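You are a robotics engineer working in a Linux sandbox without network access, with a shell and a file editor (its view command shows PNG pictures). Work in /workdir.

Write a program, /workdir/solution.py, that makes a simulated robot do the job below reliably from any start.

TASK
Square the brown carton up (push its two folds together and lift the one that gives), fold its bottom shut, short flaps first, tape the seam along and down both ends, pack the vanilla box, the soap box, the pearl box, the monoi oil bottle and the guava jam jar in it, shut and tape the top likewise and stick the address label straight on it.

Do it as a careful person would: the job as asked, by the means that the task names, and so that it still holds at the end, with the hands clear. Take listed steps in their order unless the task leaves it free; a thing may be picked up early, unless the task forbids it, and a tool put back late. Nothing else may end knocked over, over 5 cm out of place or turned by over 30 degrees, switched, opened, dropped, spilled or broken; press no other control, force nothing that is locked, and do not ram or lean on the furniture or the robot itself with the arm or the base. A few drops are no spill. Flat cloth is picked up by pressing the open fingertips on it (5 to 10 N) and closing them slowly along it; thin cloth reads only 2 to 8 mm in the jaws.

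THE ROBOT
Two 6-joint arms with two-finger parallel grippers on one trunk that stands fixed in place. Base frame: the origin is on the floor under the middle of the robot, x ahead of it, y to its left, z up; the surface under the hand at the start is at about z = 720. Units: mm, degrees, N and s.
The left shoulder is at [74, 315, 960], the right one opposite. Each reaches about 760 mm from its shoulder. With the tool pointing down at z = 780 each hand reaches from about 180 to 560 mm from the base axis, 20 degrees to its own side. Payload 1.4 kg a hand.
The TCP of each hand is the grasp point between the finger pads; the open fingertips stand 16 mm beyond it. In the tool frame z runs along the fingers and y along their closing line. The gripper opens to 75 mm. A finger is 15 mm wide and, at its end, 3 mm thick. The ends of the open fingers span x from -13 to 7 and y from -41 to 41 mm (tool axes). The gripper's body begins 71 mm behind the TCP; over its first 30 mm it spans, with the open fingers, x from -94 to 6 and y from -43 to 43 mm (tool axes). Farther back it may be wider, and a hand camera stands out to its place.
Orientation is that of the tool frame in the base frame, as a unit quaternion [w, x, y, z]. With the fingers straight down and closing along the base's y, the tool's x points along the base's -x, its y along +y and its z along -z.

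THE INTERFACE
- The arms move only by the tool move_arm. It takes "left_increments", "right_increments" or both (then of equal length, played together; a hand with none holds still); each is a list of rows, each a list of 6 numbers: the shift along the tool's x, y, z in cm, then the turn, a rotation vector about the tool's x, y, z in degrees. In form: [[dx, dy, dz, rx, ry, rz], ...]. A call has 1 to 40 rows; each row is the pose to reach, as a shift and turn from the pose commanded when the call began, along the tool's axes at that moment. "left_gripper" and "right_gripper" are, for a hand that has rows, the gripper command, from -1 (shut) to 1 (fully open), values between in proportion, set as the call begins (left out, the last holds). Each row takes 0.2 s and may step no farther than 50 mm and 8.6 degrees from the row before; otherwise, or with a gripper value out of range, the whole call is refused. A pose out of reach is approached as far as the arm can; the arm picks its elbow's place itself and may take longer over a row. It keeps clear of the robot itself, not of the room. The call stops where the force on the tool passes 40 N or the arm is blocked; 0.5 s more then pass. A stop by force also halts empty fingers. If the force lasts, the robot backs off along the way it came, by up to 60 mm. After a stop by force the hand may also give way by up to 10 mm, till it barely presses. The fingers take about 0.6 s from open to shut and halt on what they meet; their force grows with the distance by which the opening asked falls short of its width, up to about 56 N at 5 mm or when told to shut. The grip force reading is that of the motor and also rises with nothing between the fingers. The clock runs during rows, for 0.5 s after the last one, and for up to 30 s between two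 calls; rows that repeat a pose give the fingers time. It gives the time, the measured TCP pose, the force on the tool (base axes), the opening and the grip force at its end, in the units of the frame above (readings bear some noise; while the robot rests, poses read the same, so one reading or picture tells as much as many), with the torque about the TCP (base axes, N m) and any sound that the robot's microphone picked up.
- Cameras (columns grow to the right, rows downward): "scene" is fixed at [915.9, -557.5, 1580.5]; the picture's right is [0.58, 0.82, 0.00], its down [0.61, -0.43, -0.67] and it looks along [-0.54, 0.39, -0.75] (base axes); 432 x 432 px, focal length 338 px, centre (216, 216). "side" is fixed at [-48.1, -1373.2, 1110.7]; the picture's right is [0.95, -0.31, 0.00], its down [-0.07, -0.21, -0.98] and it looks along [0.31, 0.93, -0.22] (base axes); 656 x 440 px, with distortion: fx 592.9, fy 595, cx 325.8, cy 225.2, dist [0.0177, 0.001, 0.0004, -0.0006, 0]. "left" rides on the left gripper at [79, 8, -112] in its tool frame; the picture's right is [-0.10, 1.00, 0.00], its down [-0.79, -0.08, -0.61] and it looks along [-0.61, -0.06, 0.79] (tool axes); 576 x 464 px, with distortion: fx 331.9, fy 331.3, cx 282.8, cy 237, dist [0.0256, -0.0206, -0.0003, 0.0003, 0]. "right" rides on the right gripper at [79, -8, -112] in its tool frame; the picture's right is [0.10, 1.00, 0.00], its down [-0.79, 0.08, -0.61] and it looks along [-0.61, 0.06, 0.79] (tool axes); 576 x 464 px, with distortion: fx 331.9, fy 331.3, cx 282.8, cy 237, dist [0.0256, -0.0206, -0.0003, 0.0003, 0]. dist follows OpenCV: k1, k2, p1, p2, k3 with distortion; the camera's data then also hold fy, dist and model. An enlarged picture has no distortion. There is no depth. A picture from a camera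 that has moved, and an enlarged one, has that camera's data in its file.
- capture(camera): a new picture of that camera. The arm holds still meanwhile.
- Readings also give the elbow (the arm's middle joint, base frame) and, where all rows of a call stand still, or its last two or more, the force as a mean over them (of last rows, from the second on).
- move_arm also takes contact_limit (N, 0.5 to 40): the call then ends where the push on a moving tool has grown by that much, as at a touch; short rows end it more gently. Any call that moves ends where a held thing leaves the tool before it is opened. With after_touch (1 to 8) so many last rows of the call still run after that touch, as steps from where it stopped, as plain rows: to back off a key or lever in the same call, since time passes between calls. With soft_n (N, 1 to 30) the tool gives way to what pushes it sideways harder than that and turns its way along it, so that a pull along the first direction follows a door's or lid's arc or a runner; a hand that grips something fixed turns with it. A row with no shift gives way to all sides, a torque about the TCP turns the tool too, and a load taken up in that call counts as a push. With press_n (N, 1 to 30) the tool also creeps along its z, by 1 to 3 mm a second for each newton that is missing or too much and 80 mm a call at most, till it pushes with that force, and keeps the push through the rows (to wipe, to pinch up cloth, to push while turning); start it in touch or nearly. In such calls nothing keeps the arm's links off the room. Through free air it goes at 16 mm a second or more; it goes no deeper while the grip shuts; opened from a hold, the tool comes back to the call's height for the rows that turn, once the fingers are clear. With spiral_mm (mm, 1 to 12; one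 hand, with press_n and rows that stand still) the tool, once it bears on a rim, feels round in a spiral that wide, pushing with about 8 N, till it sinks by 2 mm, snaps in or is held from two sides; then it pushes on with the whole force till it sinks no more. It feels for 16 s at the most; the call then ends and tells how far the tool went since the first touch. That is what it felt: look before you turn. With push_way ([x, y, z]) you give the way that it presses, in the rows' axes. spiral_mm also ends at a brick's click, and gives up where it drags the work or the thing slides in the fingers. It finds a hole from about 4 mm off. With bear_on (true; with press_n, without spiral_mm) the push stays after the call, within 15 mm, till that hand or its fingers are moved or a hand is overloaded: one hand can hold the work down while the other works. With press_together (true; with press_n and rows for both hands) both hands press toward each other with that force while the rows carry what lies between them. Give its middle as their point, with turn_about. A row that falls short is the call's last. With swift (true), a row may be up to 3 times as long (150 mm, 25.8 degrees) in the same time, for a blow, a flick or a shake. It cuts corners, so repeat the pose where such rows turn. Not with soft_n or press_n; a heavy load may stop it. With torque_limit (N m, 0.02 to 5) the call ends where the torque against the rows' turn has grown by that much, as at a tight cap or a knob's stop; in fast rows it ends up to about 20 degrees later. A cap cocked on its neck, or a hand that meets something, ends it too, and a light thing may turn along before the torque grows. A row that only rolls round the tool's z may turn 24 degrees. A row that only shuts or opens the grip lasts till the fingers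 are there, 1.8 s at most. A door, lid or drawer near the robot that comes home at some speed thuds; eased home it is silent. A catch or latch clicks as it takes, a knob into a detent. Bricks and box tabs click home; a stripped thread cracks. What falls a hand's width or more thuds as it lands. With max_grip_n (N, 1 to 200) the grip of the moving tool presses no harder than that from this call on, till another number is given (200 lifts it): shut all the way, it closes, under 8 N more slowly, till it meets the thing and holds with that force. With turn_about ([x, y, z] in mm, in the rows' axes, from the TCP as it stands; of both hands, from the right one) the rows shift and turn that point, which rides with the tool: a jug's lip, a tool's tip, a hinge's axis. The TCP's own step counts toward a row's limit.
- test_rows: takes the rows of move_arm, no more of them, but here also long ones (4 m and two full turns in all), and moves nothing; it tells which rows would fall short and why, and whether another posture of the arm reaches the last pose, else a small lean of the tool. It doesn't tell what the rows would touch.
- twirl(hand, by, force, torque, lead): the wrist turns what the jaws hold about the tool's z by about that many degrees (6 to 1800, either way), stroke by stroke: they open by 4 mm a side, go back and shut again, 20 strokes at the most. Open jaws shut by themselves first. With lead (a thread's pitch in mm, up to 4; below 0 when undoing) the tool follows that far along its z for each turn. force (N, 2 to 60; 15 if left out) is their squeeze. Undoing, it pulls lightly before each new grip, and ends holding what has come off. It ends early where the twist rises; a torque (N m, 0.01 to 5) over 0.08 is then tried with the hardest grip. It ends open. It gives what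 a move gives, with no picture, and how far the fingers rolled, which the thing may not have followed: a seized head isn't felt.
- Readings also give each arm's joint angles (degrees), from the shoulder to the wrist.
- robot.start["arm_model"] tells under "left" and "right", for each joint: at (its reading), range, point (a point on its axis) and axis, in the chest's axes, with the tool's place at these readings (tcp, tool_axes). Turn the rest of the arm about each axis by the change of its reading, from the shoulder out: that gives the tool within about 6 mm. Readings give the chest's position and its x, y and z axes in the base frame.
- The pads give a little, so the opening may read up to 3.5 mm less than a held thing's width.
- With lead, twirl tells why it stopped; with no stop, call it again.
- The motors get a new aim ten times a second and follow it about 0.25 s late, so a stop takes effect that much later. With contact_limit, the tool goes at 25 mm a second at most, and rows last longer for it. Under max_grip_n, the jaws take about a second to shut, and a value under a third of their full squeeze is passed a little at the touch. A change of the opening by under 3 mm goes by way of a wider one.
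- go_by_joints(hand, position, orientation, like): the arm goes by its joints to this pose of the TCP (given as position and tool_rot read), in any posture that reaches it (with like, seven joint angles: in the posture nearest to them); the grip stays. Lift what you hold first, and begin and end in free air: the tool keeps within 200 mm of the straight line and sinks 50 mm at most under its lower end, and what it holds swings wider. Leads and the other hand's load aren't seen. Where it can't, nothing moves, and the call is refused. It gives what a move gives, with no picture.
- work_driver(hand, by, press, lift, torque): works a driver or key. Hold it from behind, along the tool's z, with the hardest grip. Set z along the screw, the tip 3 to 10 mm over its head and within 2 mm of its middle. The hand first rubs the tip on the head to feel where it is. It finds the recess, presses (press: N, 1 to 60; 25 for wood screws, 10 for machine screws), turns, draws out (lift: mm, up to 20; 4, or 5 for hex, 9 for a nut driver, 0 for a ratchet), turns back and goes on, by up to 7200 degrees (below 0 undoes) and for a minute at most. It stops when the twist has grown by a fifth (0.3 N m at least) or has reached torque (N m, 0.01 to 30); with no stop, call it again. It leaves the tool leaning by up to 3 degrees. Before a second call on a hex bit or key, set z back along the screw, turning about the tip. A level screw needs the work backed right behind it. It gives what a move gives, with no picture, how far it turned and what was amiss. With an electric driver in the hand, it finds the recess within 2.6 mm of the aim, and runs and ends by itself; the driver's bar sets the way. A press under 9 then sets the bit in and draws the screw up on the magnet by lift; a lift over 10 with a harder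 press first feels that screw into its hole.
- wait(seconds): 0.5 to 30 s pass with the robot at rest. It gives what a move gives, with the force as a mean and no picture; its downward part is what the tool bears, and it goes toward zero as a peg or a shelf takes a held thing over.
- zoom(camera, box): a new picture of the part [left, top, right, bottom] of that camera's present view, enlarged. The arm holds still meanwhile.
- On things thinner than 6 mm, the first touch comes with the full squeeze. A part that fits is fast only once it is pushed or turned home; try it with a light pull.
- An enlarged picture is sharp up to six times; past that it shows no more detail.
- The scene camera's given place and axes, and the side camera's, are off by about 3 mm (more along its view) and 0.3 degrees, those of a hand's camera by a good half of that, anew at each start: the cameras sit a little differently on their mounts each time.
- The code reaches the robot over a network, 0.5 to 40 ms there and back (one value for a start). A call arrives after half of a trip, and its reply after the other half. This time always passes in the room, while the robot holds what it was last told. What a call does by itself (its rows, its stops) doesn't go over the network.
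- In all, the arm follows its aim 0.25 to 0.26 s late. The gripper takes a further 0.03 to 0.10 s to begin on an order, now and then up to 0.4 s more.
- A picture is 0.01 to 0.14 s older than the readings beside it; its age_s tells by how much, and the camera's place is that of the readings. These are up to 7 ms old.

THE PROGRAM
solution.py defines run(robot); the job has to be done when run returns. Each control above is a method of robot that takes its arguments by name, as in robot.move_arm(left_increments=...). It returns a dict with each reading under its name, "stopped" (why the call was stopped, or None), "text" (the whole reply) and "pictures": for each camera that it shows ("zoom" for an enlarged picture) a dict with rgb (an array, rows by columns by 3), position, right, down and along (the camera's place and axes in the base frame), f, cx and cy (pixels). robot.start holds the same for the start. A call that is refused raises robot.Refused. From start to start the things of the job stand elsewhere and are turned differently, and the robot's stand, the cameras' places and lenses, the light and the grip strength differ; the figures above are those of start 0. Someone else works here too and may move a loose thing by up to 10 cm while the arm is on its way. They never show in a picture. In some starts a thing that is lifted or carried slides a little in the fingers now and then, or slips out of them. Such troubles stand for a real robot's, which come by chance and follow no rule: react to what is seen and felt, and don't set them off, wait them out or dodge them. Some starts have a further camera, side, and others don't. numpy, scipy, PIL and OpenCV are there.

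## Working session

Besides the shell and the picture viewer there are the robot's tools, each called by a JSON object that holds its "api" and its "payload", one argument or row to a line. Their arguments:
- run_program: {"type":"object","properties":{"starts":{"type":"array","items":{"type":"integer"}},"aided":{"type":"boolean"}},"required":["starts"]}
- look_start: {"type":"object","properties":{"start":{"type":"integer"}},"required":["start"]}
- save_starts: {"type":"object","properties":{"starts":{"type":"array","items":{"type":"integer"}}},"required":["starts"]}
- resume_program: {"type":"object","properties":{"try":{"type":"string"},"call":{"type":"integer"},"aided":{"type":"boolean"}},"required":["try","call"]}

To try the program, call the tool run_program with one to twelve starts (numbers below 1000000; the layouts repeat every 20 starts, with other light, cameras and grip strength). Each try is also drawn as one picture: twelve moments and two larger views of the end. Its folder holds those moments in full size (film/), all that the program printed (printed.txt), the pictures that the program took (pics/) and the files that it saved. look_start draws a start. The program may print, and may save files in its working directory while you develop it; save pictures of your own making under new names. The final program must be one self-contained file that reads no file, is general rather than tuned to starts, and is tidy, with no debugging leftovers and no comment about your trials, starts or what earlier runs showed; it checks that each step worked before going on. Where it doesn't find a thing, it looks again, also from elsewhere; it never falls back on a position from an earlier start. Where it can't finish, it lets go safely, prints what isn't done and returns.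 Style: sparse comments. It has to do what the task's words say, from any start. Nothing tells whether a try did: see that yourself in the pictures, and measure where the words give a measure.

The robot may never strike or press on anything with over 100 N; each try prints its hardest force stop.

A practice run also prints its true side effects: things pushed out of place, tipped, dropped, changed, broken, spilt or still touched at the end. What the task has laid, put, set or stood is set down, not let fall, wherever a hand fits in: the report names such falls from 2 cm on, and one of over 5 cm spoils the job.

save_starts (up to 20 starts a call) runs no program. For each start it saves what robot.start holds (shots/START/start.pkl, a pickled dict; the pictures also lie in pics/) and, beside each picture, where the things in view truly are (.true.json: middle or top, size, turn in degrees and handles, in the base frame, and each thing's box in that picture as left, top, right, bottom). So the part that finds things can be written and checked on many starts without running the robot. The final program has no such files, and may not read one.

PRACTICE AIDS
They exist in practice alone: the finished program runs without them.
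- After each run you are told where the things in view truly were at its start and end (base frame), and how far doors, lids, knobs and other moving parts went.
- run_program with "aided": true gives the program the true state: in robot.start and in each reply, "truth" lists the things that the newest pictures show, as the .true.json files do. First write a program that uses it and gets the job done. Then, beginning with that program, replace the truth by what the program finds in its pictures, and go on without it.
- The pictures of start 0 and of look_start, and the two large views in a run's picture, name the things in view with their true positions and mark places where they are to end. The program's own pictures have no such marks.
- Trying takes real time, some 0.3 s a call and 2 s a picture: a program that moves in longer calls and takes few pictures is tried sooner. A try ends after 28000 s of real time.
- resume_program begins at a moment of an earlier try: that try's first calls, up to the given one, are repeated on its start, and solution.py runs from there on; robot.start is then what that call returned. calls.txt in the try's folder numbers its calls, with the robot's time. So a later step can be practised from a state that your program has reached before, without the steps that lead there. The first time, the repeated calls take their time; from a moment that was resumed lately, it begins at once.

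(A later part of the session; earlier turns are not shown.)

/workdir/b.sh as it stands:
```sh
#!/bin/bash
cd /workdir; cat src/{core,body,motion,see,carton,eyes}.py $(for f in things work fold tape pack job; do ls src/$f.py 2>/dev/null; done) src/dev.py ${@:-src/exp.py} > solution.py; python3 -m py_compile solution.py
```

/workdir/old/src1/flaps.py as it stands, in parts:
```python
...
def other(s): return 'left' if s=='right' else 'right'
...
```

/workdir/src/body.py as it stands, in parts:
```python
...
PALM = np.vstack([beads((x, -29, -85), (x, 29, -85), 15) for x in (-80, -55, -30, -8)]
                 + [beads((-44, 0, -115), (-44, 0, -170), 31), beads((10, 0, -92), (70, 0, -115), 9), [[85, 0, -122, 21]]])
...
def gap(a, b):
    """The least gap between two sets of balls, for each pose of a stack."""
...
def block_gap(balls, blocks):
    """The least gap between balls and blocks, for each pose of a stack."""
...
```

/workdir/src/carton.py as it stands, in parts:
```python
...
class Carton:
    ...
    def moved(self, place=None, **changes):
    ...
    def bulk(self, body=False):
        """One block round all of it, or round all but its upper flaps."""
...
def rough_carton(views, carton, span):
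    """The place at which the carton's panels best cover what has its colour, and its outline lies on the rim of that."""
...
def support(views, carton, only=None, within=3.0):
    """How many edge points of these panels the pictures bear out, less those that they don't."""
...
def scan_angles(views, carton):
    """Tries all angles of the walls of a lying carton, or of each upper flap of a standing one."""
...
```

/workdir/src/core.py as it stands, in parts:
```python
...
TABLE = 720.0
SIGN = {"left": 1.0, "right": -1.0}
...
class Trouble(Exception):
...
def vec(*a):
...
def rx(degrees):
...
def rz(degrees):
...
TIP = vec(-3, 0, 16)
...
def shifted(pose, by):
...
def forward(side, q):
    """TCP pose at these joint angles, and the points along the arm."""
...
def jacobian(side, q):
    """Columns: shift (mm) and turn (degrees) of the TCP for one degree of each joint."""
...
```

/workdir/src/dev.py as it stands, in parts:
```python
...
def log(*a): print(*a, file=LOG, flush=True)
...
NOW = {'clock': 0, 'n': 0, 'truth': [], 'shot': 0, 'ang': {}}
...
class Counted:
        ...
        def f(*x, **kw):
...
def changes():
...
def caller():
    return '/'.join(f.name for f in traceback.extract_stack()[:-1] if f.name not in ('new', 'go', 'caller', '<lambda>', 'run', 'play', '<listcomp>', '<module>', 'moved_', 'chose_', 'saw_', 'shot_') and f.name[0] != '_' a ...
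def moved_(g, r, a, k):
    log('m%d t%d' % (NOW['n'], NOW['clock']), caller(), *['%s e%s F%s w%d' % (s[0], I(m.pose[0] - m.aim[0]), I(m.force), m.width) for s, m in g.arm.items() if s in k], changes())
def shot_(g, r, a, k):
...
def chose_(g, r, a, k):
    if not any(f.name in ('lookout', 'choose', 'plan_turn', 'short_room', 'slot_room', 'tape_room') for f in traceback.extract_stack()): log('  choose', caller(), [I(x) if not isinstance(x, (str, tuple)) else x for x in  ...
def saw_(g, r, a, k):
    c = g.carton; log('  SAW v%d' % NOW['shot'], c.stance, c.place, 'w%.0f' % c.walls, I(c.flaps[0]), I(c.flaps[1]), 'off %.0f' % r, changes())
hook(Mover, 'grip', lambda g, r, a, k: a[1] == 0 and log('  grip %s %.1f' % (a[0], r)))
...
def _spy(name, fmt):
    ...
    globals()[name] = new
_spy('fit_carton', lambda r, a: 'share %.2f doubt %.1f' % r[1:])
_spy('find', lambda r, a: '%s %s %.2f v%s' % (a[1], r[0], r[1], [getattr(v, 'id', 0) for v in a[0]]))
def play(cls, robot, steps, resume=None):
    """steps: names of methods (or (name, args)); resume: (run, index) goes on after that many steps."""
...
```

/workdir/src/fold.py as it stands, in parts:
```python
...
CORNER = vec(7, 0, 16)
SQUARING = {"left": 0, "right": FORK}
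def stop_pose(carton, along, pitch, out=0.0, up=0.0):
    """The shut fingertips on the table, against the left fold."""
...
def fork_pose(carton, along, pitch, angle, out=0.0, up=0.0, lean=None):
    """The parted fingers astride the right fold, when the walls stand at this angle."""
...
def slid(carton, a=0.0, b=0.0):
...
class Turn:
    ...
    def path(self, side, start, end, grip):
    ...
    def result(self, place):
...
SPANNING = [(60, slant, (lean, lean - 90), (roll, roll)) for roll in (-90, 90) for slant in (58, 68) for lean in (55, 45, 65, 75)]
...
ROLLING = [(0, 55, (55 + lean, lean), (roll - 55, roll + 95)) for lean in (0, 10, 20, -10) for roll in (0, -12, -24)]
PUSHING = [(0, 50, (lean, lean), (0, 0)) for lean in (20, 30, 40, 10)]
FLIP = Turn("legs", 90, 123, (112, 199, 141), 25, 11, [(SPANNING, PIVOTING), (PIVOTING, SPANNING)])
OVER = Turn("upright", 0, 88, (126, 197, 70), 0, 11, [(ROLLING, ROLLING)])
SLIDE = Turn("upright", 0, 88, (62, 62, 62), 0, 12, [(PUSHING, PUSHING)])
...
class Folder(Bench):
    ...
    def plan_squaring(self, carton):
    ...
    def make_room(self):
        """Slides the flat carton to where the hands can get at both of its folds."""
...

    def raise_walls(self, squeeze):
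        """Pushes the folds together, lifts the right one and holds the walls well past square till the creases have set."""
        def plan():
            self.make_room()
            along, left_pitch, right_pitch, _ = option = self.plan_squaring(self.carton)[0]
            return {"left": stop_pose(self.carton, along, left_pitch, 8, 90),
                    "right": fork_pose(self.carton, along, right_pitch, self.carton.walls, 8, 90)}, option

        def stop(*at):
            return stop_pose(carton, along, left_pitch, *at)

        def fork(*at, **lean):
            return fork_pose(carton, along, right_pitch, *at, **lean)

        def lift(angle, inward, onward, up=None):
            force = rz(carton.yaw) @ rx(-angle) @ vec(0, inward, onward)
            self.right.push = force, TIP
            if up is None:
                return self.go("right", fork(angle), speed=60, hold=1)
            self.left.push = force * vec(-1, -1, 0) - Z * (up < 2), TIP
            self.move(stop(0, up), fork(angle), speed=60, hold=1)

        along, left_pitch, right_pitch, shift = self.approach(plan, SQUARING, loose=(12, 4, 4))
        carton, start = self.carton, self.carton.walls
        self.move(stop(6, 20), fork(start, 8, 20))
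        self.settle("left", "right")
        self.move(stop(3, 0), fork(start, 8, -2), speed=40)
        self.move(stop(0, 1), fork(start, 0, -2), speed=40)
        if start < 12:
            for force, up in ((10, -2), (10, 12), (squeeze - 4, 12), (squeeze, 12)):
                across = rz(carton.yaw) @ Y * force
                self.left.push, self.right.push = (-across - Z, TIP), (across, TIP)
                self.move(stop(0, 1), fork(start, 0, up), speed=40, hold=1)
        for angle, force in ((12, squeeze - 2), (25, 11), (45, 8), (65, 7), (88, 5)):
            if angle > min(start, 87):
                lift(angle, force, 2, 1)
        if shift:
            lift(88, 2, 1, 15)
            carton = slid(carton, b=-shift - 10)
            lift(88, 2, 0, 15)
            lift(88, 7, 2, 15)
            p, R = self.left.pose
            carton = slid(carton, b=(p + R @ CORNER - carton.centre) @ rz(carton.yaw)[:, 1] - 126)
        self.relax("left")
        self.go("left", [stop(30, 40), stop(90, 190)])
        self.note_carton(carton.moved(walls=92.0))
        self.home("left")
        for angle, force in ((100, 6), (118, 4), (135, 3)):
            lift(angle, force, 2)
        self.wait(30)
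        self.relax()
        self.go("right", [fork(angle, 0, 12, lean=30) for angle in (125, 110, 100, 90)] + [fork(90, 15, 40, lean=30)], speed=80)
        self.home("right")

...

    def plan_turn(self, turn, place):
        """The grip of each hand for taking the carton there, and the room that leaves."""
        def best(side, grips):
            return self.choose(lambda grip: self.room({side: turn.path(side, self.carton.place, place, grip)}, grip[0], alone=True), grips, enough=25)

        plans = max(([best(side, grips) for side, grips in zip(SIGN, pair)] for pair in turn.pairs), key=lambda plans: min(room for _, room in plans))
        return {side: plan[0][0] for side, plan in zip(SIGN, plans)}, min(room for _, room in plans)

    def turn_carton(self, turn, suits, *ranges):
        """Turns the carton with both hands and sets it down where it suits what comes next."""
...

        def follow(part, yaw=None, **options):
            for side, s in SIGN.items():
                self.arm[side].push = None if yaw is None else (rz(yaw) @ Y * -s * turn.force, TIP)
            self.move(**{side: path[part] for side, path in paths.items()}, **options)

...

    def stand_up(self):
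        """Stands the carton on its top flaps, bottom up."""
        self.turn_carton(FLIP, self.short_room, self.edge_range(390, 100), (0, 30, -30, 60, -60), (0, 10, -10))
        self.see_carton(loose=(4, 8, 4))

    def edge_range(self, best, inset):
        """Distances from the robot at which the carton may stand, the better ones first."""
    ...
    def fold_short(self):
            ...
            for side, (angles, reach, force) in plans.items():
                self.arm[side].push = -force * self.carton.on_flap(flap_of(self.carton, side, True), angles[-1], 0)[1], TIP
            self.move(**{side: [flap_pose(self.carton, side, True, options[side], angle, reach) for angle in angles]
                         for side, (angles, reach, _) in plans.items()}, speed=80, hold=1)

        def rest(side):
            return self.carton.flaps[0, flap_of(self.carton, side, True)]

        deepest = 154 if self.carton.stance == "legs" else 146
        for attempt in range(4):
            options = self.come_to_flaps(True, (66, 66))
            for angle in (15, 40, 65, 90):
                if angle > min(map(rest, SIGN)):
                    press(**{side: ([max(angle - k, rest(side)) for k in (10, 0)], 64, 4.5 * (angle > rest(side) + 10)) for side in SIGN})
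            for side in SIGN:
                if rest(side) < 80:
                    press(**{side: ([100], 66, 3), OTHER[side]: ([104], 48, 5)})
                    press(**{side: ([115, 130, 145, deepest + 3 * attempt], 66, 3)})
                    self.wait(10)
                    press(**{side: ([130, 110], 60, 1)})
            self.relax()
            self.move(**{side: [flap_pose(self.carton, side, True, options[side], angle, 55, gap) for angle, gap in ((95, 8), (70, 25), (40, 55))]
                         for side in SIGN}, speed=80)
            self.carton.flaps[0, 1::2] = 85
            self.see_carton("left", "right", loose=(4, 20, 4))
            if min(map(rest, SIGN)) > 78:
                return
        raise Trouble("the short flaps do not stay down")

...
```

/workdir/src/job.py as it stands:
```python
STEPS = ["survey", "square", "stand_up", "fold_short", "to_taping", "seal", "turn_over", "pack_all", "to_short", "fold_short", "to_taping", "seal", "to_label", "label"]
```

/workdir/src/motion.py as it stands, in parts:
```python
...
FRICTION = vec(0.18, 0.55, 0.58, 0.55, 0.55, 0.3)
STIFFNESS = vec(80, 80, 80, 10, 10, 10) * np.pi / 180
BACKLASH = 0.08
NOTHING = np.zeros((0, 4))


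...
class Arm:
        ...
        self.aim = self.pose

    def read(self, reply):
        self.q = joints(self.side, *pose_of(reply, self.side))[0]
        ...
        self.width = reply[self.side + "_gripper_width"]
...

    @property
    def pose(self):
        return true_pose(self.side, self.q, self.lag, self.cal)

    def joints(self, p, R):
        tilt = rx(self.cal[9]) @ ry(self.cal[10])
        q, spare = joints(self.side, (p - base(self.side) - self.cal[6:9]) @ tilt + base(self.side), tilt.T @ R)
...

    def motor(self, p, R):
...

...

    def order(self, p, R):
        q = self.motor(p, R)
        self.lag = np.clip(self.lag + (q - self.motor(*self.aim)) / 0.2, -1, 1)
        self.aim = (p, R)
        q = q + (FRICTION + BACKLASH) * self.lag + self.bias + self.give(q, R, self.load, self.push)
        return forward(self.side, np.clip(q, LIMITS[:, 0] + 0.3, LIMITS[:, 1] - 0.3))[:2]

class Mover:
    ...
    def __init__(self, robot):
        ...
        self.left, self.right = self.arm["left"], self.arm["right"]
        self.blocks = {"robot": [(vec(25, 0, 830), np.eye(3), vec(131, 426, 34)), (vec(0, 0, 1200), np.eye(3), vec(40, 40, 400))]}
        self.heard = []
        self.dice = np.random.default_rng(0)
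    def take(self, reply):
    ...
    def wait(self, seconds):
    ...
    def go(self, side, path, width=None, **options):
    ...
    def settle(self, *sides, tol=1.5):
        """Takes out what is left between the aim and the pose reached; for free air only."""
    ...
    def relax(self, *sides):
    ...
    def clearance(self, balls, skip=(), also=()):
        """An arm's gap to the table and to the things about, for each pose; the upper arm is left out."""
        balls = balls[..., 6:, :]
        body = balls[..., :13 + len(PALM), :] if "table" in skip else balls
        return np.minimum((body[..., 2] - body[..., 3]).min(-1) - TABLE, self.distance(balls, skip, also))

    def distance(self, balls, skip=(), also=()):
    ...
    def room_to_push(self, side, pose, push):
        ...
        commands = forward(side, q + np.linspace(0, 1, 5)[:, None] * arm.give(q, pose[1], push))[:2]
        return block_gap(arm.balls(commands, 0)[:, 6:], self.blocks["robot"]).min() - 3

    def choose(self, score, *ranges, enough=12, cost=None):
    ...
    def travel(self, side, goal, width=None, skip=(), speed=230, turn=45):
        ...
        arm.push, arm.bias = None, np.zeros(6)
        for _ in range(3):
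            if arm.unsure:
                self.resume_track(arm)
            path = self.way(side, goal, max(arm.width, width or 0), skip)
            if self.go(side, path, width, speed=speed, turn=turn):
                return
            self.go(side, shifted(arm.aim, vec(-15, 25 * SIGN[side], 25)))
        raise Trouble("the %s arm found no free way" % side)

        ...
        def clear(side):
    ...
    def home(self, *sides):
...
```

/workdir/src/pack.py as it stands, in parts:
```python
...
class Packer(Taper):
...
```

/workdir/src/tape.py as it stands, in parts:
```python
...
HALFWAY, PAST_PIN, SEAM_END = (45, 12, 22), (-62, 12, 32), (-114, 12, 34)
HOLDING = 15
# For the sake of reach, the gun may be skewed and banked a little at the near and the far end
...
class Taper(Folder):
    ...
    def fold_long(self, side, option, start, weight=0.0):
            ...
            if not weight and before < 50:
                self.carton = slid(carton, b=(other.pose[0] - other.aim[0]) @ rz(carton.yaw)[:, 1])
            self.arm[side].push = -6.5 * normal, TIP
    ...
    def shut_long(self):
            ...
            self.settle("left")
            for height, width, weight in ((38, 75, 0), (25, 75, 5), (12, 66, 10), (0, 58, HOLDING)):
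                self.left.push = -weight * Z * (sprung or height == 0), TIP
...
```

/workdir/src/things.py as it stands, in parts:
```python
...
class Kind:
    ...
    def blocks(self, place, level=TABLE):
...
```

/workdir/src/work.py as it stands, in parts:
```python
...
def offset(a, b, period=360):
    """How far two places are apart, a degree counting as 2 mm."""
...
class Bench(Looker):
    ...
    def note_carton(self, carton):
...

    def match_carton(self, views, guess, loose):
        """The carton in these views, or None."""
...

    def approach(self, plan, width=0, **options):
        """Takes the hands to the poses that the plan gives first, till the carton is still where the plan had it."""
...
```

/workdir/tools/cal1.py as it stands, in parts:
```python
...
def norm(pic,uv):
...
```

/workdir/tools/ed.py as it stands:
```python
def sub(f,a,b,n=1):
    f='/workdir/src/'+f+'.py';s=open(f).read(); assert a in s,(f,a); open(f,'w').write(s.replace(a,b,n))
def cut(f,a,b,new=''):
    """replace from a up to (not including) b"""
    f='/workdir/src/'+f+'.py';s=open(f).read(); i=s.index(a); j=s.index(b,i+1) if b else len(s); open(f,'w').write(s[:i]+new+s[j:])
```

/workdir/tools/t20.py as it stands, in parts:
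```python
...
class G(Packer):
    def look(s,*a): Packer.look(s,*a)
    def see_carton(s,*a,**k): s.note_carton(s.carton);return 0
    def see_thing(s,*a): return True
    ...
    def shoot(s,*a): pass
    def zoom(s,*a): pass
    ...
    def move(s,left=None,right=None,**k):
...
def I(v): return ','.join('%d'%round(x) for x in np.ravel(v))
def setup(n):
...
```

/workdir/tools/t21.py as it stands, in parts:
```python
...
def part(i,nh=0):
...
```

```bash
cd /workdir; cat > /tmp/e.py <<'E'
exec(open('tools/ed.py').read())
sub('motion','''BACKLASH = 0.08
''','''BACKLASH = 0.08
MOST_LEAD = 100
''')
sub('motion','''    def order(self, p, R):
        q = self.motor(p, R)
        self.lag = np.clip(self.lag + (q - self.motor(*self.aim)) / 0.2, -1, 1)
        self.aim = (p, R)
        q = q + (FRICTION + BACKLASH) * self.lag + self.bias + self.give(q, R, self.load, self.push)
''','''    def lead(self, pose, *loads):
        """How far the command lies beyond the pose; the robot takes too long a lead for a blocked arm."""
        q = self.motor(*pose)
        return np.linalg.norm(jacobian(self.side, q)[:3] @ self.give(q, pose[1], *loads))

    def order(self, p, R):
        q = self.motor(p, R)
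        self.lag = np.clip(self.lag + (q - self.motor(*self.aim)) / 0.2, -1, 1)
        self.aim = (p, R)
        give = self.give(q, R, self.load, self.push) * MOST_LEAD / max(self.lead(self.aim, self.load, self.push), MOST_LEAD)
        q = q + (FRICTION + BACKLASH) * self.lag + self.bias + give
''')
sub('motion','''    def joints(self, p, R):
        tilt''','''    @property
    def miss(self):
        return self.pose[0] - self.aim[0]

    def joints(self, p, R):
        tilt''')
sub('motion','''        self.blocks = {"robot": [(vec(25, 0, 830), np.eye(3), vec(131, 426, 34)), (vec(0, 0, 1200), np.eye(3), vec(40, 40, 400))]}
''','''        self.blocks = {"robot": [(vec(*centre), np.eye(3), vec(*half)) for centre, half in BODY]}
''')
sub('motion','''NOTHING = ''','''BODY = ((25, 0, 830), (131, 426, 34)), ((0, 0, 1200), (40, 40, 400)), ((60, 300, 920), (50, 50, 70)), ((60, -300, 920), (50, 50, 70))
NOTHING = ''')
sub('motion','''        """An arm's gap to the table and to the things about, for each pose; the upper arm is left out."""
        balls = balls[..., 6:, :]
        body = balls[..., :13 + len(PALM), :] if "table" in skip else balls
        return np.minimum((body[..., 2] - body[..., 3]).min(-1) - TABLE, self.distance(balls, skip, also))
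''','''        """For each pose, an arm's gap to the table, to the things about and to its own upper part."""
        own, balls = gap(balls[..., 1:6:2, :], balls[..., 19:, :]), balls[..., 6:, :]
        body = balls[..., :13 + len(PALM), :] if "table" in skip else balls
        return np.min([own, (body[..., 2] - body[..., 3]).min(-1) - TABLE, self.distance(balls, skip, also)], 0)
''')
sub('motion','''        return block_gap(arm.balls(commands, 0)[:, 6:], self.blocks["robot"]).min() - 3
''','''        return min(block_gap(arm.balls(commands, 0)[:, 6:], self.blocks["robot"]).min() - 3, (MOST_LEAD + 20 - arm.lead(pose, push)) / 2)
''')
cut('work','    def match_carton','    def approach','''    def match_carton(self, views, guesses, loose):
        """The carton in these views, or None; the first guess is the likeliest."""
        def fit(start, *reaches):
            return fit_carton(views, start, (0.2, 0.2, 0.2) if start.walls < 5 else loose, reaches)

        def best():
            return max(fits, key=lambda found: support(views, found[0]))

        fits = [fit(guesses[0], 16, 9, 5, 3)]
        if fits[0][1] < 0.75:
            fits += [fit(rough_carton(views, guess, (130, 130, 36)), 12, 7, 5, 3) for guess in guesses]
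        if best()[0].walls > 5 and (max(loose) > 10 or (best()[1] < 0.75 and max(loose) > 1)):
            fits.append(fit(scan_angles(views, best()[0]), 7, 5, 3))
        carton, share, doubt = best()
        return carton if share > (0.6 if offset(carton.place, guesses[0].place) < 12 else 0.72) and doubt < 1.5 else None

    def see_carton(self, *hands, loose=(1.5, 6, 4), stay=False, others=()):
        """Finds the carton anew, if need be from elsewhere; tells how far it was from where it was thought to be."""
        guess = self.carton
        middle = guess.bulk()[0]
        views = [self.zoom(middle, 290)] + [self.shoot(side) for side in hands]
        carton, went = self.match_carton(views, [guess, *others], loose), 0
        for turn in () if stay else (0, 35, -35):
            if carton is None:
                views = [self.look(side, middle, 430, turn, 10) for side in SIGN]
                self.home()
                carton, went = self.match_carton([self.zoom(middle, 350)] + views, [guess, *others], loose), 100
        if carton is None:
            if stay:
                return np.inf
            raise Trouble("the carton is not to be found")
        self.note_carton(carton)
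        return max(offset(carton.place, guess.place), went)

''')
cut('fold','    def raise_walls','    def plan_turn','''    def raise_walls(self, squeeze):
        """Pushes the folds together, lifts the right one and holds the walls well past square till the creases have set."""
        def plan():
            self.make_room()
            along, left_pitch, right_pitch, _ = option = self.plan_squaring(self.carton)[0]
            return {"left": stop_pose(self.carton, along, left_pitch, 8, 90),
                    "right": fork_pose(self.carton, along, right_pitch, self.carton.walls, 8, 90)}, option

        def stop(*at):
            return stop_pose(carton, along, left_pitch, *at)

        def fork(*at, **lean):
            return fork_pose(carton, along, right_pitch, *at, **lean)

        def lift(angle, inward, onward, *stop_at):
            force = rz(carton.yaw) @ rx(-angle) @ vec(0, inward, onward)
            self.right.push = force, TIP
            if not stop_at:
                return self.go("right", fork(angle), speed=60, hold=1)
            self.left.push = force * vec(-1, -1, 0) - Z * (stop_at[1] < 2), TIP
            self.move(stop(*stop_at), fork(angle), speed=60, hold=1)

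        def closing():
            """By how much the hands are nearer to each other than they were told."""
            return (self.right.miss - self.left.miss) @ across

        def give_up():
            self.relax()
            self.move(*(shifted(arm.pose, 60 * Z + 15 * SIGN[side] * across) for side, arm in self.arm.items()))
            self.home()

        along, left_pitch, right_pitch, shift = self.approach(plan, SQUARING, loose=(12, 4, 4))
        carton, start, across = self.carton, self.carton.walls, rz(self.carton.yaw) @ Y
        self.move(stop(6, 20), fork(start, 8, 20))
        self.settle("left", "right")
        self.move(stop(3, -1), fork(start, 8, -6), speed=40)
        self.move(stop(-1, 0), fork(start, -3, -6), speed=40)
        if start < 12:
            for force, up in ((5, -6), (10, -4), (10, 10), (squeeze - 4, 12), (squeeze, 12)):
                self.left.push, self.right.push = (-force * across - Z, TIP), (force * across, TIP)
                self.move(stop(0, 1), fork(start, 0, up), speed=40, hold=1)
                if closing() > 35:
                    return give_up()
        for angle, force in ((12, squeeze - 2), (25, 11), (45, 8), (65, 7), (88, 5)):
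            if angle > min(start, 87):
                lift(angle, force, 2, 0, 1)
                if closing() > 55:
                    return give_up()
        if shift:
            lift(92, 2, 2, 0, 15)
            carton = slid(carton, b=-shift)
            inward = 0
            for _ in range(4):
                lift(92, 2, 2, -inward, 15)
                inward -= closing()
                if closing() > -8:
                    break
            p, R = self.left.pose
            carton = slid(carton, b=(p + R @ CORNER - carton.centre) @ across - 126)
        self.right.push = -6 * Z, TIP
        self.relax("left")
        self.move([stop(30, 40), stop(90, 190)], fork(94))
        self.note_carton(carton.moved(walls=92.0))
        self.home("left")
        for angle, force in ((100, 6), (118, 4), (135, 3)):
            lift(angle, force, 2)
        self.wait(30)
        self.relax()
        self.go("right", [fork(angle, 0, 12, lean=30) for angle in (125, 110, 100, 90)] + [fork(90, 15, 40, lean=30)], speed=80)
        self.home("right")

    def square(self):
        for squeeze in (18, 21, 21, 24, 24):
            before = self.carton
            self.raise_walls(squeeze)
            self.see_carton(loose=(20, 4, 4), others=[before.moved(walls=angle) for angle in (2.0, 26.0)])
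            if abs(self.carton.walls - 92) < 9:
                return
        raise Trouble("the carton does not stay square")

''')
cut('fold','        def follow(part','    def stand_up','''        def follow(k, squeeze=0, **options):
            """The hands sag unequally under the load, which each step makes up for."""
            across = rz(np.interp(k, (3, 9), (start[2], place[2]))) @ Y
            for side, arm in self.arm.items():
                arm.push = (-SIGN[side] * squeeze * across + 0.7 * Z * (2 < k < 11), TIP) if squeeze else None
            self.move(**{side: shifted(path[k], trim[side] * (squeeze > 0)) for side, path in paths.items()}, **options)
            for side, arm in self.arm.items() if k > 2 else ():
                miss = arm.miss + trim[side]
                trim[side] = np.clip(trim[side] - 0.6 * (miss - across * (miss @ across)), -20, 20)

        widths, trim = {}, {side: 0 * X for side in SIGN}
        place, grips = self.approach(plan, widths)
        start = self.carton.place
        paths = {side: turn.path(side, start, place, grip) for side, grip in grips.items()}
        lead = max(self.arm[side].lead(pose, (turn.force * Y, TIP)) for side, path in paths.items() for pose in path[2:12])
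        force = turn.force * min(1, 72 / lead)
        follow(1)
        self.settle("left", "right")
        follow(2, speed=30)
        follow(2, force, hold=2)
        follow(3, force, speed=50)
        for k in range(4, 11):
            follow(k, force, speed=70, turn=30)
        follow(11, force, speed=30, hold=1)
        follow(12, speed=60)
        follow(13)
        self.note_carton(turn.result(place))

''')
sub('fold','''        self.turn_carton(FLIP, self.short_room, self.edge_range(390, 100), (0, 30, -30, 60, -60), (0, 10, -10))
        self.see_carton(loose=(4, 8, 4))
''','''        for _ in range(3):
            before = self.carton
            self.turn_carton(FLIP, self.short_room, self.edge_range(390, 100), (0, 30, -30, 60, -60), (0, 10, -10))
            self.see_carton(loose=(8, 8, 4), others=[before])
            if self.carton.stance == "legs":
                return
        raise Trouble("the carton does not stand on its end")
''')
sub('fold','25, 11, [(SPANNING','25, 10, [(SPANNING')
sub('fold','0, 11, [(ROLLING','0, 10, [(ROLLING')
sub('fold','''                    self.wait(10)
''','''                    self.wait(25)
''')
sub('fold','deepest = 154 if self.carton.stance == "legs" else 146','deepest = 152 if self.carton.stance == "legs" else 146')
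sub('fold','if rest(side) < 80:','if rest(side) < 88:')
sub('fold','if min(map(rest, SIGN)) > 78:','if min(map(rest, SIGN)) > 87 - 2 * attempt:')
sub('fold','self.carton.flaps[0, 1::2] = 85','self.carton.flaps[0, 1::2] = 92')
sub('fold','''self.carton = slid(carton, b=(other.pose[0] - other.aim[0])''','''xx''') if 0 else None
sub('tape','(other.pose[0] - other.aim[0]) @','other.miss @')
sub('tape','HOLDING = 15','HOLDING = 13')
sub('tape','((38, 75, 0), (25, 75, 5), (12, 66, 10), (0, 58, HOLDING))','((38, 75, 0), (25, 75, 5), (12, 64, 9), (0, 50, HOLDING))')
sub('dev','''    log('m%d t%d' % (NOW['n'], NOW['clock']), caller(), *['%s e%s F%s w%d' % (s[0], I(m.pose[0] - m.aim[0]), I(m.force), m.width) for s, m in g.arm.items() if s in k], changes())''',
'''    k = dict(k, **dict(zip(SIGN, a)))
    lead = lambda m: np.linalg.norm(m.told[0] - forward(m.side, m.q)[0])
    log('m%d t%d' % (NOW['n'], NOW['clock']), caller(), *['%s e%s F%s' % (s[0], I(m.miss), I(m.force)) + ' w%d' % m.width * (len(m.held) > 0) + ' L%d' % lead(m) * int(lead(m) > 80) for s, m in g.arm.items() if k.get(s) is not None], changes())''')
sub('dev',"and f.name != 'main')[-34:]","and f.name != 'main').split('/')[-2:]")
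sub('dev',"return '/'.join(f.name for f in traceback","return '/'.join('/'.join(f.name for f in traceback")
sub('dev',".split('/')[-2:]",".split('/')[-2:])")
sub('dev',"""def saw_(g, r, a, k):
    c = g.carton; log('  SAW v%d' % NOW['shot'],""","""SHARES = []
def saw_(g, r, a, k):
    c = g.carton; s = '/'.join('%d' % (100 * x) for x in SHARES); SHARES.clear(); log('  SAW v%d' % NOW['shot'], s,""")
sub('dev',"""_spy('fit_carton', lambda r, a: 'share %.2f doubt %.1f' % r[1:])""","""_fit = fit_carton
def fit_carton(*a, **k):
    r = _fit(*a, **k); SHARES.append(r[1]); return r""")
sub('dev',"if not any(f.name in ('lookout',","if not any(f.name in ('lookout', 'plan_roller', 'make_room',")
E
python3 /tmp/e.py; cat > src/exp.py <<'E'
def run(robot):
    log(time.strftime('%H:%M:%S'))
    g=play(Packer,robot,STEPS[:4])
E
./b.sh; sed -i 's/    def see_carton(s,\*a,\*\*k): s.note_carton(s.carton);return 0/    def see_carton(s,*a,**k): s.note_carton(s.carton);return 0/' tools/t20.py; grep -n "who\b\|'see_carton' not in" tools/common.py | head; cat > /tmp/a.py <<'E'
exec(open('tools/t21.py').read())
for n in (0,1):
    g=setup(n)
    for st in STEPS[1:4]:
        try: getattr(g,st)()
        except Trouble as e: print(e)
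        print(st,I(g.carton.place),g.carton.stance,g.out);g.out=[]
        if st=='square':g.note_carton(g.carton.moved(walls=92.))
E
OMP_NUM_THREADS=1 python3 /tmp/a.py
```

```text
41:        d=load(glob.glob('/workdir/runs/%s*/v%03d.pkz'%(run,i))[0]);v=asview(d[0]);v.T=d[1];v.guess=d[2];v.places=d[3];v.call=d[4];v.who=d[5];out.append(v)
54:        if 'see_carton' not in v.who or 'look' in v.who: continue
the carton does not stay square
square 405,35,0 lying ['?tape420,-377,9 0.37']
stand_up 383,0,90 legs []
fold_short 383,0,90 legs []
the carton does not stay square
square 355,-40,0 lying ['?tape373,-425,10 0.33', 'slide0,-25']
stand_up 390,0,90 legs []
fold_short 390,0,90 legs []
```

```bash
cd /workdir; python3 - <<'E'
s=open('tools/t20.py').read()
s=s.replace("    def look(s,*a): Packer.look(s,*a)\n","""    def take(s,r):
        Packer.take(s,r)
        for a in s.arm.values():a.q=a.motor(*a.aim)+BACKLASH*a.lag
        return r
""")
open('tools/t20.py','w').write(s)
E
OMP_NUM_THREADS=1 python3 /tmp/a.py
```

```text
square 405,-76,0 lying ['?tape420,-377,9 0.37']
stand_up 383,0,90 legs []
fold_short 383,0,90 legs []
square 355,-151,0 lying ['?tape373,-425,10 0.33', 'slide0,-25', 'BODY raise_walls r -2', 'BODY lift r -2']
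stand_up 390,0,100 legs []
fold_short 390,0,100 legs ['REACH travel r -1']
```

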